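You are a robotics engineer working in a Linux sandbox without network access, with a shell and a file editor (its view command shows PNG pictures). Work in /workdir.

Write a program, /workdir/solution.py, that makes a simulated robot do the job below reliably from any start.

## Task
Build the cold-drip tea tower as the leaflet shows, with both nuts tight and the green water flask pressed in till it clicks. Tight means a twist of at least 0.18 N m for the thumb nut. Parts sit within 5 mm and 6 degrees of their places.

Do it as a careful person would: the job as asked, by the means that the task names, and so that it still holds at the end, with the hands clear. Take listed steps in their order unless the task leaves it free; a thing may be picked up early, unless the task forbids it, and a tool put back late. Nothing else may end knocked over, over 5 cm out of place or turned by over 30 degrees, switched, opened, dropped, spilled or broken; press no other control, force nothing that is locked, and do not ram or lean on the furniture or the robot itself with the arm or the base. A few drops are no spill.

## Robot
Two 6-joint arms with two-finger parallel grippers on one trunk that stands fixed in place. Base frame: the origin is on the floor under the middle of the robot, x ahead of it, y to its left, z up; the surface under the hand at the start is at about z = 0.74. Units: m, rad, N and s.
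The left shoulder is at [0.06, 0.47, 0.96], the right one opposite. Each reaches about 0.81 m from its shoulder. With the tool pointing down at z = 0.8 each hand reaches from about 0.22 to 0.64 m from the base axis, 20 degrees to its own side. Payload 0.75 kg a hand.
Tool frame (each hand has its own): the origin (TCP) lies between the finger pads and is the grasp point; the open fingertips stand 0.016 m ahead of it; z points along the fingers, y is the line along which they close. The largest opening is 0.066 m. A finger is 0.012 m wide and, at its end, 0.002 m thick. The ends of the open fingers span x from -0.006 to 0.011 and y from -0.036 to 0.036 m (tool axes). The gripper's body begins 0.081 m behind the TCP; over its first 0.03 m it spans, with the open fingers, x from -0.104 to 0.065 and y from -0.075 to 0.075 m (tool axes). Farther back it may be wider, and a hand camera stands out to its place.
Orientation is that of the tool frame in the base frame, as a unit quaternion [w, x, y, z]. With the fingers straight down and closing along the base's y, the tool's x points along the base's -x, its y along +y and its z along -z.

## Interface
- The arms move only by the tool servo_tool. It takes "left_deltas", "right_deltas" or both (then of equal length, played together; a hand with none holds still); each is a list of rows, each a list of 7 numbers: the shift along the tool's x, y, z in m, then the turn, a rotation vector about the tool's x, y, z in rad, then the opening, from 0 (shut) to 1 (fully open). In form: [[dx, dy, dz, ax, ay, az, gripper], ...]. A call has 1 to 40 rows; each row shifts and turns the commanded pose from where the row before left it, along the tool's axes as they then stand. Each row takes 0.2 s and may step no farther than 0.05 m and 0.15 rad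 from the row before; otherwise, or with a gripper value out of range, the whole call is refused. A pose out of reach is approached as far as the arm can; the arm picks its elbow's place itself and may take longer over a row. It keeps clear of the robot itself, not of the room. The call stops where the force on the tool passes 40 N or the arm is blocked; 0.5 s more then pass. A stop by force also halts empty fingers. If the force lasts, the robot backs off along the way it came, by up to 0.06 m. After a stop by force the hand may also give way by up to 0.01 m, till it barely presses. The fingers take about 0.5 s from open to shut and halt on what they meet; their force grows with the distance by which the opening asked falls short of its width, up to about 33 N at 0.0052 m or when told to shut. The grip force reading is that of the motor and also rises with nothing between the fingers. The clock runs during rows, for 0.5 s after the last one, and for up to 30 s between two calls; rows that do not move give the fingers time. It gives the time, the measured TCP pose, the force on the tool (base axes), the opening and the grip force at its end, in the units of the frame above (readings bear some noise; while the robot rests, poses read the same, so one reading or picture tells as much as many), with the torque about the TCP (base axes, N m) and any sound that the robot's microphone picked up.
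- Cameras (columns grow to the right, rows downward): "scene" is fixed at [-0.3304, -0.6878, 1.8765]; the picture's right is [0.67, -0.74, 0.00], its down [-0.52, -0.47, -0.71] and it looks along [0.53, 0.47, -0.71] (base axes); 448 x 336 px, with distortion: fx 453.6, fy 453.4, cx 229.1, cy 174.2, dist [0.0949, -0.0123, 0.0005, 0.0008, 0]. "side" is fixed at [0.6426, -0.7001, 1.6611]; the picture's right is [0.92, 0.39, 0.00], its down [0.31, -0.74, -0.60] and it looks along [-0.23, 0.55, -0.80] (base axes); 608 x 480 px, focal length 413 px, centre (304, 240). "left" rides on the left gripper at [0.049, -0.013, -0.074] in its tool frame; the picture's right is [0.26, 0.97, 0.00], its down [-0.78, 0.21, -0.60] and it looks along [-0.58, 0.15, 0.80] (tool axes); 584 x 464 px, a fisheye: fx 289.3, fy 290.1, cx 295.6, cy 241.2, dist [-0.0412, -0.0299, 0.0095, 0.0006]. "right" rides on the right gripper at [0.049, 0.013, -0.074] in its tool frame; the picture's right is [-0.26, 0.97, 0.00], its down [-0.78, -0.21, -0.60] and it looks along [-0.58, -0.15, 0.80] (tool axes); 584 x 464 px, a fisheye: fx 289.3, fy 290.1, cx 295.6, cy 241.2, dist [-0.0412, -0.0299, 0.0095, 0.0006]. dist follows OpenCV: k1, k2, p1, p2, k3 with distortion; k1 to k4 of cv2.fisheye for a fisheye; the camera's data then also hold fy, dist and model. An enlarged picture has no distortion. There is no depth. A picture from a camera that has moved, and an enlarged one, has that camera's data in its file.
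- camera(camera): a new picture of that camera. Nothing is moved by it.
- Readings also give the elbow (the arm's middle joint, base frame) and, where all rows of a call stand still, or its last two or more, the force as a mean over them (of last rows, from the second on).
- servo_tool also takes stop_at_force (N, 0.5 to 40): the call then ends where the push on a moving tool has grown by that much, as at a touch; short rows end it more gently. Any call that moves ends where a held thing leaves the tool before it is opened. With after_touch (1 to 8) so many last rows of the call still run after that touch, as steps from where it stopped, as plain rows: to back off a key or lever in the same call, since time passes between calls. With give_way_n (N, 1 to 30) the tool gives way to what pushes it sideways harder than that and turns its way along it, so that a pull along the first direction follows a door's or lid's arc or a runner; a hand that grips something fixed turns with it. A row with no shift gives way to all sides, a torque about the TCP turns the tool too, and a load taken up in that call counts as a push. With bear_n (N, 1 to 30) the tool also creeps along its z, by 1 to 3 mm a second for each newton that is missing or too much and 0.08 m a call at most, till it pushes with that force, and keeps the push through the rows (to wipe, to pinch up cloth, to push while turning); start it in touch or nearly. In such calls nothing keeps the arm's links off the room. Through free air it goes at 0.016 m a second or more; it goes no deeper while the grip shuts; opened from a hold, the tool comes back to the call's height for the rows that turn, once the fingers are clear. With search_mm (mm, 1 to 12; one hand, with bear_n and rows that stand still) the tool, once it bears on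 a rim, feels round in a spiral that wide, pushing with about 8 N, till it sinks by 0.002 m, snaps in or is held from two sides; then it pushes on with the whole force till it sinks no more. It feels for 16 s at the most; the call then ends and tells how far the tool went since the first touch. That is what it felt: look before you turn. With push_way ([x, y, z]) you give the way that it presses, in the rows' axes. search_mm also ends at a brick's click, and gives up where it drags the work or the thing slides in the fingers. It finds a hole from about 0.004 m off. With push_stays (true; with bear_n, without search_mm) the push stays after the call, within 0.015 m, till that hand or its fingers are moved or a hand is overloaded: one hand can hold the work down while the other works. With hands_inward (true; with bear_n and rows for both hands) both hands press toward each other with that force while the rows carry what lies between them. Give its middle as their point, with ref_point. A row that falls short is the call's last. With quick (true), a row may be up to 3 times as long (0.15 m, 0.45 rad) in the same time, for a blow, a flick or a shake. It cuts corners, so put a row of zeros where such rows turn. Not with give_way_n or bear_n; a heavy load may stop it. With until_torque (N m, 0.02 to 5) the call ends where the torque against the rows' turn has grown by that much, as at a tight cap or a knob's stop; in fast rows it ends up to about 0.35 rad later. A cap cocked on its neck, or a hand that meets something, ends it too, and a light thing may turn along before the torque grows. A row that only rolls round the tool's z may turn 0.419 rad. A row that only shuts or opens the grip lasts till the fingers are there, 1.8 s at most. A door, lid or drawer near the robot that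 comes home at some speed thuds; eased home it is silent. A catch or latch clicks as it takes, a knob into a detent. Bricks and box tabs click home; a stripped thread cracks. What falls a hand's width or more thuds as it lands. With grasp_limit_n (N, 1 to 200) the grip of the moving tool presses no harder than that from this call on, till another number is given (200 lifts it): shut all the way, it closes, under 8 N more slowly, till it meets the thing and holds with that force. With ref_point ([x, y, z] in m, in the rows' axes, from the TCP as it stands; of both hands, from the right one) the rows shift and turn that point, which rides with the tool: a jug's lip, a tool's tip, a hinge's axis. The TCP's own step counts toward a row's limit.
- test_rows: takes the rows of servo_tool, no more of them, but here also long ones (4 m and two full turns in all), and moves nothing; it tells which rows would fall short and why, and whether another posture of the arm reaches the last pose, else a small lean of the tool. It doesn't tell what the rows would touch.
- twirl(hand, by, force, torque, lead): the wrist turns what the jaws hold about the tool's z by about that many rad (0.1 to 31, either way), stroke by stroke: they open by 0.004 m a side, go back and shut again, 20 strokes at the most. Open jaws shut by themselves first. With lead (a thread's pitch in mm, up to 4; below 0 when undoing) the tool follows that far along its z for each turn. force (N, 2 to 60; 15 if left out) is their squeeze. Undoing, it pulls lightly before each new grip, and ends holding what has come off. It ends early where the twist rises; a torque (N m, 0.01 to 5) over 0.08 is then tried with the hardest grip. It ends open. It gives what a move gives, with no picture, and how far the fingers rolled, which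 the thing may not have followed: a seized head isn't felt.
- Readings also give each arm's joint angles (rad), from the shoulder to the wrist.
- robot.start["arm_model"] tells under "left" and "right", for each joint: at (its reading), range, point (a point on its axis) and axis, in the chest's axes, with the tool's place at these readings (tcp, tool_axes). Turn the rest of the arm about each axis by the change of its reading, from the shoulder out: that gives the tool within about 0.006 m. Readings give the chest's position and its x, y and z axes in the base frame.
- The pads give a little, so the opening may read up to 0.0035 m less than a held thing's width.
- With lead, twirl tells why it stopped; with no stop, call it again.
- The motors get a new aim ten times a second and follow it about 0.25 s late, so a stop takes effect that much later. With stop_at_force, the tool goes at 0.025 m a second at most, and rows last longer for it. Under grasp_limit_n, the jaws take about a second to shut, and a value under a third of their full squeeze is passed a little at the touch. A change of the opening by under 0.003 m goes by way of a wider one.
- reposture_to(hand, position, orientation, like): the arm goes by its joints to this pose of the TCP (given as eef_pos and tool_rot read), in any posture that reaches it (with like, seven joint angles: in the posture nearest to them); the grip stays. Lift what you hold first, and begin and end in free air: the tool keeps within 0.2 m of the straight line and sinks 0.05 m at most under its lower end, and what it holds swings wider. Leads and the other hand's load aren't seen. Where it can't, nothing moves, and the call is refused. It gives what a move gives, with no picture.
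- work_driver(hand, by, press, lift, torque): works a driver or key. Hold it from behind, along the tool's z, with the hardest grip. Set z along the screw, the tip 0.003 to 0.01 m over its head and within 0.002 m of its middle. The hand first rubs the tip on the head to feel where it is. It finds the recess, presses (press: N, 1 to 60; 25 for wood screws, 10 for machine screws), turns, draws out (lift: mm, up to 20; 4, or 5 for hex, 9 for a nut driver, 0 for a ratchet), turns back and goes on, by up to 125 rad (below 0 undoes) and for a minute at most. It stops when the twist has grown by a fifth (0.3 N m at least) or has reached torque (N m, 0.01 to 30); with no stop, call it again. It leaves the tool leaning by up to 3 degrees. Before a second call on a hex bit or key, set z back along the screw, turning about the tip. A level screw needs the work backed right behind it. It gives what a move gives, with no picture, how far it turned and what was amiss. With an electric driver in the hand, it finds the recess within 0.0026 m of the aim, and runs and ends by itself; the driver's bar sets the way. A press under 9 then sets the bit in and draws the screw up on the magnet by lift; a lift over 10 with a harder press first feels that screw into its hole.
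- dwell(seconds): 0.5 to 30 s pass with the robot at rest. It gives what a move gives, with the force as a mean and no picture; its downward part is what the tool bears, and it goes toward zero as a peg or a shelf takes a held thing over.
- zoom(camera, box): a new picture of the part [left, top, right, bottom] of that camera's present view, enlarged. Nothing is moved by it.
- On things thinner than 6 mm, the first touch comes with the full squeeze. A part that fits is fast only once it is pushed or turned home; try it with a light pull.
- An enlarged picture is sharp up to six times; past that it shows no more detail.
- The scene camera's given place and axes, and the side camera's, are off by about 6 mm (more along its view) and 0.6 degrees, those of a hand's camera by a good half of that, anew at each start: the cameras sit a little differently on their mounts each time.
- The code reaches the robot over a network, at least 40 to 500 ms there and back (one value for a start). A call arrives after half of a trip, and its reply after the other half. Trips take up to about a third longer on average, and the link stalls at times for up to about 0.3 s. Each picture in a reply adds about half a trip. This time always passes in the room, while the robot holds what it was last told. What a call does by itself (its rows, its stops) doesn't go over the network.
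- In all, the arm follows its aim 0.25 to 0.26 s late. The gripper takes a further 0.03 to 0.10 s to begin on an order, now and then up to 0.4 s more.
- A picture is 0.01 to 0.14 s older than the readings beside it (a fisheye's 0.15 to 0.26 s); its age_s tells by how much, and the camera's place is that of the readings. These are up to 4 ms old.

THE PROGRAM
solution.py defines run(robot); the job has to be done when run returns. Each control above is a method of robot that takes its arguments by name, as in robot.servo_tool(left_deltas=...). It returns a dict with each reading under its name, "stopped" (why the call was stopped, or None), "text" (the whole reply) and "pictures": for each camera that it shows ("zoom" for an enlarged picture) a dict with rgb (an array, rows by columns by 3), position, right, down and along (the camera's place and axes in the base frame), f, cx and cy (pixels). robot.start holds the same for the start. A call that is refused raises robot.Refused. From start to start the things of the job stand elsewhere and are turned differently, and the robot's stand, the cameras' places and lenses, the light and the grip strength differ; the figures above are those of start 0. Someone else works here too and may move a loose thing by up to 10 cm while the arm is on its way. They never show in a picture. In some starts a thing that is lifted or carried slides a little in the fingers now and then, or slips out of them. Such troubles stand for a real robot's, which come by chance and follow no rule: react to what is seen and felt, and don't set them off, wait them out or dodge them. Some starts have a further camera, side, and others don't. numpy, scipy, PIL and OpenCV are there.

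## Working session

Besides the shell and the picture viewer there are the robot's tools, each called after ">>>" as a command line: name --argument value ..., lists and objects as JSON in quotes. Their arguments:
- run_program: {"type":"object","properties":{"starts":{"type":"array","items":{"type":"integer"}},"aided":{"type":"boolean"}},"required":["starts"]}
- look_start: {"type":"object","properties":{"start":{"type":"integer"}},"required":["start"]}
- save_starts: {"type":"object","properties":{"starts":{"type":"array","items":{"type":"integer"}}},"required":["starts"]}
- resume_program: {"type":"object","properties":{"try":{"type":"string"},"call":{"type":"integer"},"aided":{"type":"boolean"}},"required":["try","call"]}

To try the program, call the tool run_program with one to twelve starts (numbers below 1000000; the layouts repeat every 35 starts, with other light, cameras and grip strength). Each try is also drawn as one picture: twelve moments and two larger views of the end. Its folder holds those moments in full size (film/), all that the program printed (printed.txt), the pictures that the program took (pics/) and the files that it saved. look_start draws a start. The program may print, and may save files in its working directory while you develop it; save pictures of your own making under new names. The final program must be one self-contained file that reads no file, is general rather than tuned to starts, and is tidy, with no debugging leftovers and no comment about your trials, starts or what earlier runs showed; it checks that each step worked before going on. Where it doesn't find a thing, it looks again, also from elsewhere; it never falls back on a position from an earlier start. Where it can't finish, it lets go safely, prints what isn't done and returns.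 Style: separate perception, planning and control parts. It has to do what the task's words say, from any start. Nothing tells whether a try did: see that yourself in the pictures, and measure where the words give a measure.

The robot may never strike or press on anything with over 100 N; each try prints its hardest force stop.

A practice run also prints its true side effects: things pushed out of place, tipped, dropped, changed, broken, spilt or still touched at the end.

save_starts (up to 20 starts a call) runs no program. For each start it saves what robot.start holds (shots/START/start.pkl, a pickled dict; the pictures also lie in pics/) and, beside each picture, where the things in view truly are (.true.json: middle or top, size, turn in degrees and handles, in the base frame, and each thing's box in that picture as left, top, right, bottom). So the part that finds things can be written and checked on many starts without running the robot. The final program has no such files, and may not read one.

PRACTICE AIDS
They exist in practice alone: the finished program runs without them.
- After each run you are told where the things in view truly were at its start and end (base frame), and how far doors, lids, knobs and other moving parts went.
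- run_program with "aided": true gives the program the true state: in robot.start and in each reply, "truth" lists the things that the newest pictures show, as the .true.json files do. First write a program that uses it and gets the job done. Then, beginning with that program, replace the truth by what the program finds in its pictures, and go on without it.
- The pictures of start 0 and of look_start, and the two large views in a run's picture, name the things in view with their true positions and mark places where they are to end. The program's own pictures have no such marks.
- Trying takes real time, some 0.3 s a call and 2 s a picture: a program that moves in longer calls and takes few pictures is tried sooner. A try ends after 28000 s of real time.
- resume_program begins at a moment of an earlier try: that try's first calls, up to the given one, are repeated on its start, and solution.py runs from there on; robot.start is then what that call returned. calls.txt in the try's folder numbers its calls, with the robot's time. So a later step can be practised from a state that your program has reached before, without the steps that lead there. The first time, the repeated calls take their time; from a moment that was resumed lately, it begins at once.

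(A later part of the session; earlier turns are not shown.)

View /tmp/a.png

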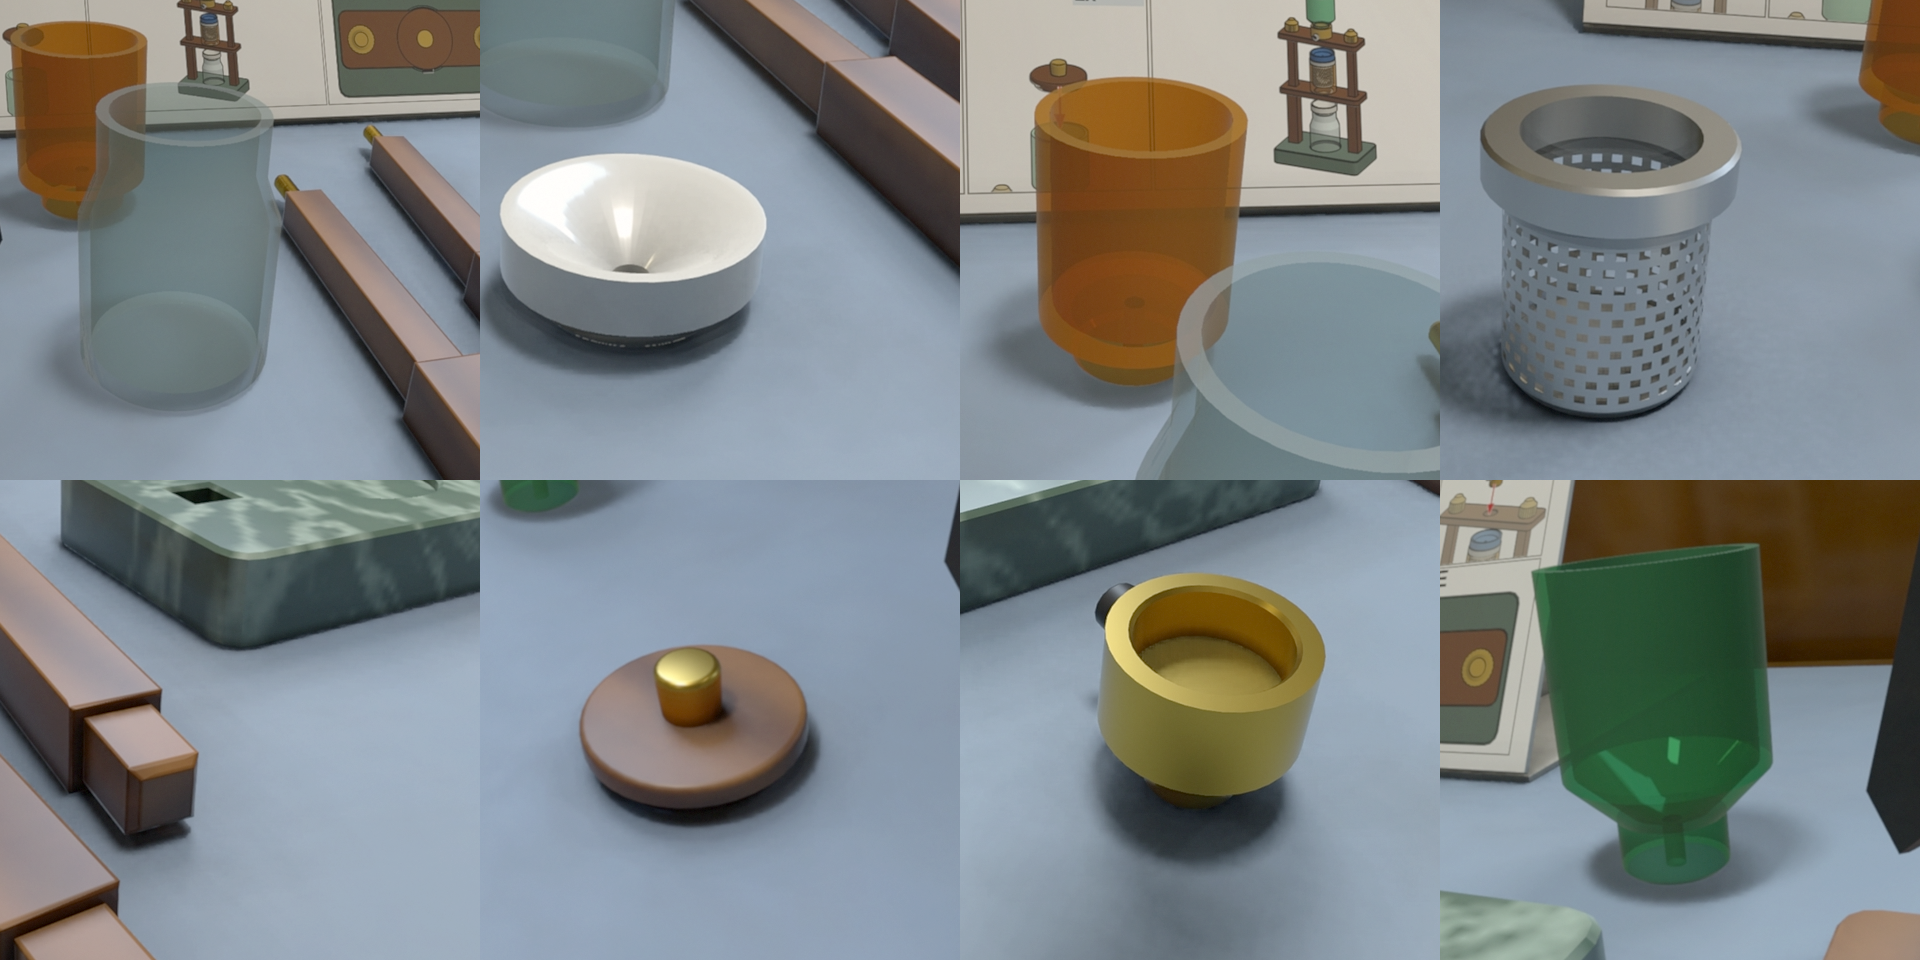

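```bash
cd /workdir && ls -la . src dev runs && cat src/10_geometry.py src/15_shapes.py
```

```text
.:
total 36
drwxr-xr-x  8 agent agent 4096 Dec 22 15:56 .
drwxr-xr-x 22 root  root  4096 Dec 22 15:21 ..
drwxr-xr-x  3 agent agent 4096 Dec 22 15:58 dev
drwxr-xr-x  2 agent agent 4096 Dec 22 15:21 pics
drwxr-xr-x 13 agent agent 4096 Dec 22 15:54 runs
drwxr-xr-x 22 agent agent 4096 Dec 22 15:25 shots
-rw-r--r--  1 agent agent 1005 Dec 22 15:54 solution.py
drwxr-xr-x  2 agent agent 4096 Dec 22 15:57 src
drwxr-xr-x  3 agent agent 4096 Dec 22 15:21 start0

dev:
total 252252
drwxr-xr-x 3 agent agent      4096 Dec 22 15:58 .
drwxr-xr-x 8 agent agent      4096 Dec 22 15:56 ..
-rw-r--r-- 1 agent agent     42896 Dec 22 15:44 X_004_start0.npy
-rw-r--r-- 1 agent agent     39800 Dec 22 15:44 X_004_start16.npy
-rw-r--r-- 1 agent agent     39512 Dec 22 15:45 X_004_start6.npy
drwxr-xr-x 2 agent agent      4096 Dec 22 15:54 __pycache__
-rw-r--r-- 1 agent agent      4791 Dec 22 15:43 ba0.py
-rw-r--r-- 1 agent agent    371498 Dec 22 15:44 ba_004_start0.pkl
-rw-r--r-- 1 agent agent    371421 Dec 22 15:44 ba_004_start16.pkl
-rw-r--r-- 1 agent agent    372554 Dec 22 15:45 ba_004_start6.pkl
-rw-r--r-- 1 agent agent        44 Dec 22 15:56 build.sh
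-rw-r--r-- 1 agent agent      2027 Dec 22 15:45 fit0.py
-rw-r--r-- 1 agent agent      1883 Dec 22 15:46 fit1.py
-rw-r--r-- 1 agent agent       750 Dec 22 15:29 kin0.py
-rw-r--r-- 1 agent agent      1667 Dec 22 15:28 lay.py
-rw-r--r-- 1 agent agent      5123 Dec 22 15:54 lib0.py
-rw-r--r-- 1 agent agent       903 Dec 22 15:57 load5.py
-rw-r--r-- 1 agent agent       887 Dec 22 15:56 old.py
-rw-r--r-- 1 agent agent  69660637 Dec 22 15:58 set12.pkl
-rw-r--r-- 1 agent agent  84391803 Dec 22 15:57 set17.pkl
-rw-r--r-- 1 agent agent 102908504 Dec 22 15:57 set18.pkl
-rw-r--r-- 1 agent agent     27338 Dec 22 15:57 sol.py
-rw-r--r-- 1 agent agent       581 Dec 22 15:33 util.py
-rw-r--r-- 1 agent agent      1510 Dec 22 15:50 zc.py

runs:
total 52
drwxr-xr-x 13 agent agent 4096 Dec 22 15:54 .
drwxr-xr-x  8 agent agent 4096 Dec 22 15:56 ..
drwxr-xr-x  4 agent agent 4096 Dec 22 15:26 002_start0
drwxr-xr-x  4 agent agent 4096 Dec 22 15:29 003_start0
drwxr-xr-x  4 agent agent 4096 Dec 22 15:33 004_start0
drwxr-xr-x  4 agent agent 4096 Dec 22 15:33 004_start16
drwxr-xr-x  4 agent agent 4096 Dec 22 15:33 004_start6
drwxr-xr-x  4 agent agent 4096 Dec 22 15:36 005_start18
drwxr-xr-x  4 agent agent 4096 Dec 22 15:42 006_start12
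drwxr-xr-x  4 agent agent 4096 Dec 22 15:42 006_start17
drwxr-xr-x  4 agent agent 4096 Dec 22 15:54 007_start2
drwxr-xr-x  4 agent agent 4096 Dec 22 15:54 007_start6
drwxr-xr-x  4 agent agent 4096 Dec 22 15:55 008_start6

src:
total 44
drwxr-xr-x 2 agent agent  4096 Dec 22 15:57 .
drwxr-xr-x 8 agent agent  4096 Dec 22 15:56 ..
-rw-r--r-- 1 agent agent  7217 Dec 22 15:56 10_geometry.py
-rw-r--r-- 1 agent agent  9371 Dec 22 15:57 15_shapes.py
-rw-r--r-- 1 agent agent   339 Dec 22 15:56 20_parts.py
-rw-r--r-- 1 agent agent 10411 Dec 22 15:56 30_camera.py
"""Builds the cold-drip tea tower with two arms.

Geometry    rigid motions, the arms' kinematics and the shapes of the parts
Perception  self-calibration of the arms; finding and measuring parts in pictures
Planning    grasps, placements and collision-free paths
Control     accurate motion of the soft arms
Job         the leaflet's steps, each one checked before the next
"""
import itertools

import cv2
import numpy as np
import scipy.sparse as sparse
from scipy.sparse.csgraph import connected_components
from scipy.spatial.transform import Rotation

# ======================================================================================
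# Geometry: rigid motions
# ======================================================================================

MM = 1e-3
TABLE_Z = 0.74
UP = np.array([0.0, 0.0, 1.0])


def turn(vector):
    """Rotation matrix of a rotation vector."""
    return cv2.Rodrigues(np.array(vector, float))[0]


def turn_of(matrix):
    """Rotation vector of a rotation matrix."""
    return Rotation.from_matrix(matrix).as_rotvec()


def about_x(angle):
    c, s = np.cos(angle), np.sin(angle)
    return np.array([[1, 0, 0], [0, c, -s], [0, s, c]])


def about_y(angle):
    c, s = np.cos(angle), np.sin(angle)
    return np.array([[c, 0, s], [0, 1, 0], [-s, 0, c]])


def about_z(angle):
    c, s = np.cos(angle), np.sin(angle)
    return np.array([[c, -s, 0], [s, c, 0], [0, 0, 1]])


def pose(position=(0, 0, 0), rotation=None):
    result = np.eye(4)
    result[:3, 3] = position
    if rotation is not None:
        result[:3, :3] = rotation
    return result


def inverse(frame):
    return pose(-frame[:3, :3].T @ frame[:3, 3], frame[:3, :3].T)


def carry(frame, points):
    """Points given in `frame`, expressed in its parent frame."""
    return np.asarray(points) @ frame[:3, :3].T + frame[:3, 3]


def within(frame, points):
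    """Points given in the parent frame, expressed in `frame`."""
    return (np.asarray(points) - frame[:3, 3]) @ frame[:3, :3]


def nudged(frame, twist):
    """`frame` shifted by twist[:3] and turned about its origin by twist[3:] (parent axes)."""
    return pose(frame[:3, 3] + twist[:3], turn(twist[3:]) @ frame[:3, :3])


def difference(frame, reference):
    """The twist that nudges `reference` into `frame`."""
    return np.r_[frame[:3, 3] - reference[:3, 3], turn_of(frame[:3, :3] @ reference[:3, :3].T)]


def raised(frame, height):
    return pose(UP * height) @ frame


def length(vectors):
    return np.linalg.norm(vectors, axis=-1)


def unit(vectors):
    return vectors / (length(vectors)[..., None] + 1e-12)


def wrap(angle, period=2 * np.pi):
    return (angle + period / 2) % period - period / 2


def heading(vector):
    return np.arctan2(vector[1], vector[0])


# ======================================================================================
# Geometry: the arms
# ======================================================================================

SIDES = {"left": 1, "right": -1}
UPPER_ARM = np.array([0.05955, 0.0, 0.3])
FOREARM = 0.3
HAND_LENGTH = 0.1998
JOINT_LOW = np.array([-3.054, -1.815, 0.035, -3.054, -1.833, -3.054])
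JOINT_HIGH = np.array([3.054, 1.222, 3.107, 3.054, 2.199, 3.054])
FULL_GAP = 0.066


class Chain:
    """One arm's kinematics: as its motors tell it, and as it truly is.

    `errors` holds the shift (3) and turn (3) of the shoulder, the zero errors of joints
    2 to 6 (5) and the shift (3) and turn (3) of the camera on its mount.
    """

    ERROR_SPREAD = np.array([0.01] * 3 + [0.012] * 5 + [0.05] * 3 + [0.004] * 3 + [0.005] * 3)

    def __init__(self, side, shoulder, mount):
        self.side = side
        self.shoulder = np.array(shoulder, float)
        self.mount = mount
        self.errors = np.zeros(len(self.ERROR_SPREAD))

    def links(self, q):
        """A point on each joint's axis, the axes and the tool pose, by the motors."""
        waist = about_z(q[0])
        upper = waist @ about_y(q[1])
        fore = upper @ about_y(q[2])
        roll = fore @ about_z(q[3])
        tool = roll @ about_y(q[4]) @ about_z(q[5])
        elbow = self.shoulder + upper @ UPPER_ARM
        wrist = elbow + fore[:, 2] * FOREARM
        points = np.array([self.shoulder, self.shoulder, elbow, wrist, wrist, wrist])
        axes = np.array([UP, upper[:, 1], fore[:, 1], fore[:, 2], roll[:, 1], tool[:, 2]])
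        return points, axes, pose(wrist + tool[:, 2] * HAND_LENGTH, tool)

    def motor_pose(self, q):
        return self.links(q)[2]

    def motor_joints(self, tool, flipped=False):
        """Joint angles (elbow up) for a tool pose by the motors; None if out of reach."""
        wrist = tool[:3, 3] - HAND_LENGTH * tool[:3, 2] - self.shoulder
        span, upper = length(wrist), length(UPPER_ARM)
        if not 0.05 < span < upper + FOREARM:
            return None
        crook = np.arctan2(UPPER_ARM[0], UPPER_ARM[2])
        waist = heading(wrist)
        lean = (np.arctan2(length(wrist[:2]), wrist[2]) - crook
                - np.arccos((upper ** 2 + span ** 2 - FOREARM ** 2) / (2 * upper * span)))
        bend = crook + np.arccos((span ** 2 - upper ** 2 - FOREARM ** 2) / (2 * upper * FOREARM))
        rest = (about_z(waist) @ about_y(lean + bend)).T @ tool[:3, :3]
        s = -1 if flipped else 1
        return np.array([waist, lean, bend, np.arctan2(s * rest[1, 2], s * rest[0, 2]),
                         s * np.arccos(np.clip(rest[2, 2], -1, 1)),
                         np.arctan2(s * rest[2, 1], -s * rest[2, 0])])

    def jacobian(self, q, point=(0, 0, 0)):
        """Twist of a point of the tool for each joint's turn."""
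        points, axes, tool = self.links(q)
        return np.vstack([np.cross(axes, carry(tool, point) - points).T, axes.T])

    def base(self):
        rotation = turn(self.errors[3:6])
        return pose(self.shoulder + self.errors[:3] - rotation @ self.shoulder, rotation)

    def zero_errors(self):
        return np.r_[0, self.errors[6:11]]

    def tool(self, q):
        """Where the tool truly is at these readings."""
        return self.base() @ self.motor_pose(q + self.zero_errors())

    def joints(self, tool, flipped=False):
        """The readings at which the tool truly has this pose; None if out of reach."""
        q = self.motor_joints(inverse(self.base()) @ tool, flipped)
        return None if q is None else q - self.zero_errors()

    def eye(self):
        """The camera's true pose in the tool frame."""
        return nudged(self.mount, self.errors[11:])

    def camera(self, q):
        return self.tool(q) @ self.eye()

    def camera_jacobian(self, q):
        """Twist of the camera for a change of each of the errors."""
        points, axes, tool = self.links(q + self.zero_errors())
        base = self.base()
        tool = base @ tool
        points = carry(base, np.vstack([[self.shoulder] * 3, points[1:]]))
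        axes = np.vstack([np.eye(3), axes[1:] @ base[:3, :3].T])
        result = np.zeros((6, len(self.errors)))
        result[:3, :3] = np.eye(3)
        result[:3, 3:11] = np.cross(axes, (tool @ self.eye())[:3, 3] - points).T
        result[3:, 3:11] = axes.T
        result[:3, 11:14] = result[3:, 14:17] = tool[:3, :3]
        return result


# ======================================================================================
# Geometry: solids (dimensions are given in mm and kept in m)
# ======================================================================================

def circle(radius, height, step, centre=(0, 0)):
    """Points and tangents round a level circle."""
    angle = np.linspace(0, 2 * np.pi, max(12, int(2 * np.pi * radius / step)), endpoint=False)
    c, s, zero = np.cos(angle), np.sin(angle), np.zeros(len(angle))
    return np.c_[centre[0] + radius * c, centre[1] + radius * s, zero + height], np.c_[-s, c, zero]


def stretch(start, end, step):
    """Points and tangents along a straight line."""
    start, way = np.asarray(start, float), np.subtract(end, start)
    count = max(1, round(length(way) / step))
    return start + (np.arange(count)[:, None] + 0.5) / count * way, np.tile(unit(way), (count, 1))


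def joined(lines):
    return tuple(np.vstack(part) for part in zip(*lines))


class Lathe:
    """A solid of revolution about z; its profile is a closed chain of (radius, height)."""

    CELL, BORDER = 0.25 * MM, 12 * MM

    def __init__(self, *profile):
        self.profile = np.array(profile, float) * MM
        self.low = np.array([0, self.profile[:, 1].min() - self.BORDER])
        cells = np.ceil((self.profile.max(0) + self.BORDER - self.low) / self.CELL).astype(int)
        whole = np.where(self.profile[:, :1] > 0, self.profile, self.profile - [0.1, 0])
        inside = np.zeros(cells[::-1], np.uint8)
        cv2.fillPoly(inside, [np.rint((whole - self.low) / self.CELL).astype(np.int32)], 1)
        self.field = self.CELL * (cv2.distanceTransform(1 - inside, cv2.DIST_L2, 0) + inside
                                  - cv2.distanceTransform(inside, cv2.DIST_L2, 0)).T

    def distance(self, points):
        at = (np.stack([np.hypot(points[..., 0], points[..., 1]), points[..., 2]], -1)
              - self.low) / self.CELL
        near = np.clip(at, 0, np.array(self.field.shape) - 1)
        cell = np.rint(near).astype(int)
        return self.field[cell[..., 0], cell[..., 1]] + length(at - near) * self.CELL

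    def edges(self, eye, step):
        """Creases and outlines as seen from `eye`, hidden ones too."""
        lines = []
        for before, (r, z), after in zip(np.roll(self.profile, 1, 0), self.profile,
                                         np.roll(self.profile, -1, 0)):
            if r > 3 * MM and unit((r, z) - before) @ unit(after - (r, z)) < 0.8:
                lines.append(circle(r, z, step))
            if abs(after[1] - z) > 1.5 * MM and min(r, after[0]) > 0:
                cosine = (r + (after[0] - r) * (eye[2] - z) / (after[1] - z)) / length(eye[:2])
                for side in (1, -1) if abs(cosine) < 0.95 else ():
                    way = about_z(heading(eye) + side * np.arccos(cosine))[:, 0]
                    lines.append(stretch(way * r + UP * z, way * after[0] + UP * after[1], step))
        return joined(lines)

    def skin(self, step):
        rings = [self.profile] + [stretch(a, b, step)[0] for a, b in
                                  itertools.pairwise(self.profile) if length(a - b) > step]
        return np.vstack([circle(r, z, step)[0] for r, z in np.vstack(rings)])


class Ball:
    def __init__(self, radius):
        self.radius = radius * MM
        self.centre = UP * self.radius

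    def distance(self, points):
        return length(points - self.centre) - self.radius

    def edges(self, eye, step):
        way, inset = unit(eye - self.centre), self.radius ** 2 / length(eye - self.centre)
        axes = about_z(heading(way)) @ about_y(np.arccos(way[2]))
        points, tangents = circle(np.sqrt(max(self.radius ** 2 - inset ** 2, 0)), inset, step)
        return points @ axes.T + self.centre, tangents @ axes.T

    def skin(self, step):
        return np.vstack([circle(self.radius * np.sin(a), self.radius * (1 - np.cos(a)), step)[0]
                          for a in np.linspace(0, np.pi, 7)])


class Prism:
    """An upright prism on a rounded rectangle (or circle), with bevelled ends."""

    def __init__(self, size, heights, corner=0.0, x=0.0, bevel=0.0):
        self.half = np.array(size, float) * MM / 2
        self.heights = np.array(heights, float) * MM
        self.corner, self.bevel = corner * MM, bevel * MM
        self.centre = np.array([x * MM, 0])

    def distance(self, points):
        over = np.abs(points[..., :2] - self.centre) - self.half + self.corner
        flat = length(np.maximum(over, 0)) + np.minimum(over.max(-1), 0) - self.corner
        high = np.abs(points[..., 2] - self.heights.mean()) - np.ptp(self.heights) / 2
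        flat, high = flat + self.bevel, high + self.bevel
        return (np.hypot(np.maximum(flat, 0), np.maximum(high, 0))
                + np.minimum(np.maximum(flat, high), 0) - self.bevel)

    def corners(self):
        return self.centre + (self.half - self.corner) * [[1, 1], [-1, 1], [-1, -1], [1, -1]]

    def rim(self, height, step):
        lines, corners = [], self.corners()
        for k, (here, ahead) in enumerate(zip(corners, np.roll(corners, -1, 0))):
            if self.corner > 2 * MM:
                points, tangents = circle(self.corner, height, step, here)
                quarter = np.arange(len(points)) * 4 // len(points) == k
                lines.append((points[quarter], tangents[quarter]))
            if length(ahead - here) > MM:
                out = about_z((k + 1) * np.pi / 2)[:2, 0] * self.corner
                lines.append(stretch([*here + out, height], [*ahead + out, height], step))
        return joined(lines)

    def edges(self, eye, step):
        lines = []
        for height, end in zip(self.heights, (-UP, UP)):
            points, tangents = self.rim(height, step)
            diagonal = np.cross(tangents, UP) + end
            graze = unit(np.cross(tangents, eye - points))
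            graze *= np.sign((graze * diagonal).sum(1))[:, None]
            outline = (graze * diagonal).sum(1, keepdims=True) > 1
            lines.append((points + self.bevel * (np.where(outline, graze, unit(diagonal)) - diagonal),
                          tangents))
        for corner, signs in zip(self.corners(), ([1, 1], [-1, 1], [-1, -1], [1, -1])):
            graze = unit(eye[:2] - corner)[::-1] * [1, -1]
            graze *= np.sign(graze @ signs)
            if graze @ signs > 1 or self.corner <= 2 * MM:
                at = corner + self.corner * (graze if graze @ signs > 1 else unit(np.array(signs)))
                lines.append(stretch([*at, self.heights[0]], [*at, self.heights[1]], step))
        return joined(lines)

    def skin(self, step):
        levels = np.linspace(*self.heights, 2 + int(np.ptp(self.heights) / step))
        return np.vstack([self.rim(z, step)[0] for z in levels])


def bore(diameter, heights, x=0.0):
    return Prism((diameter, diameter), heights, diameter / 2, x)


class Placed:
    """A solid set at a pose."""

    def __init__(self, solid, frame):
        self.solid, self.frame = solid, frame

    def distance(self, points):
        return self.solid.distance(within(self.frame, points))

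    def edges(self, eye, step):
        points, tangents = self.solid.edges(within(self.frame, eye), step)
        return carry(self.frame, points), tangents @ self.frame[:3, :3].T

    def skin(self, step):
        return carry(self.frame, self.solid.skin(step))


class Shape:
    """Solids joined, less holes. Its origin is the middle of its foot, with z up."""

    def __init__(self, *solids, holes=()):
        self.solids, self.holes = solids, tuple(holes)
        self.skin = np.vstack([solid.skin(9 * MM) for solid in solids])
        self.middle = (self.skin.min(0) + self.skin.max(0)) / 2 * UP
        self.height = self.skin[:, 2].max()
        self.reach = length(self.skin - self.middle).max()

    def distance(self, points):
        return np.max([np.min([solid.distance(points) for solid in self.solids], 0)]
                      + [-hole.distance(points) for hole in self.holes], 0)

    def edges(self, eye, step):
        """Points and tangents of the edges that show from `eye`."""
        points, tangents = joined([solid.edges(eye, step) for solid in self.solids + self.holes])
        keep = np.abs(self.distance(points)) < 0.6 * MM
        keep[keep] = ~self.hides(points[keep], eye, -0.2 * MM)
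        return points[keep], tangents[keep]

    def hides(self, points, eye, margin):
        """For which points the line to the eye comes within `margin` of the shape."""
        way = unit(eye - points)
        ahead = ((self.middle - points) * way).sum(1)
        chord = (self.reach + 3 * MM) ** 2 - length(self.middle - points) ** 2 + ahead ** 2
        chord = np.sqrt(np.maximum(chord, 0))
        along = np.maximum(ahead - chord, 1.5 * MM)
        last = np.minimum(ahead + chord, length(eye - points))
        hidden = np.zeros(len(points), bool)
        live = np.flatnonzero(along < last)
        while len(live):
            ladder = along[live, None] + np.arange(8) * 1.2 * MM
            gap = self.distance(points[live, None] + way[live, None] * ladder[..., None]) - margin
            hidden[live] = gap.min(1) < 0
            along[live] = ladder[:, -1] + np.maximum(gap[:, -1], 1.2 * MM)
            live = live[~hidden[live] & (along[live] < last[live])]
        return hidden
```

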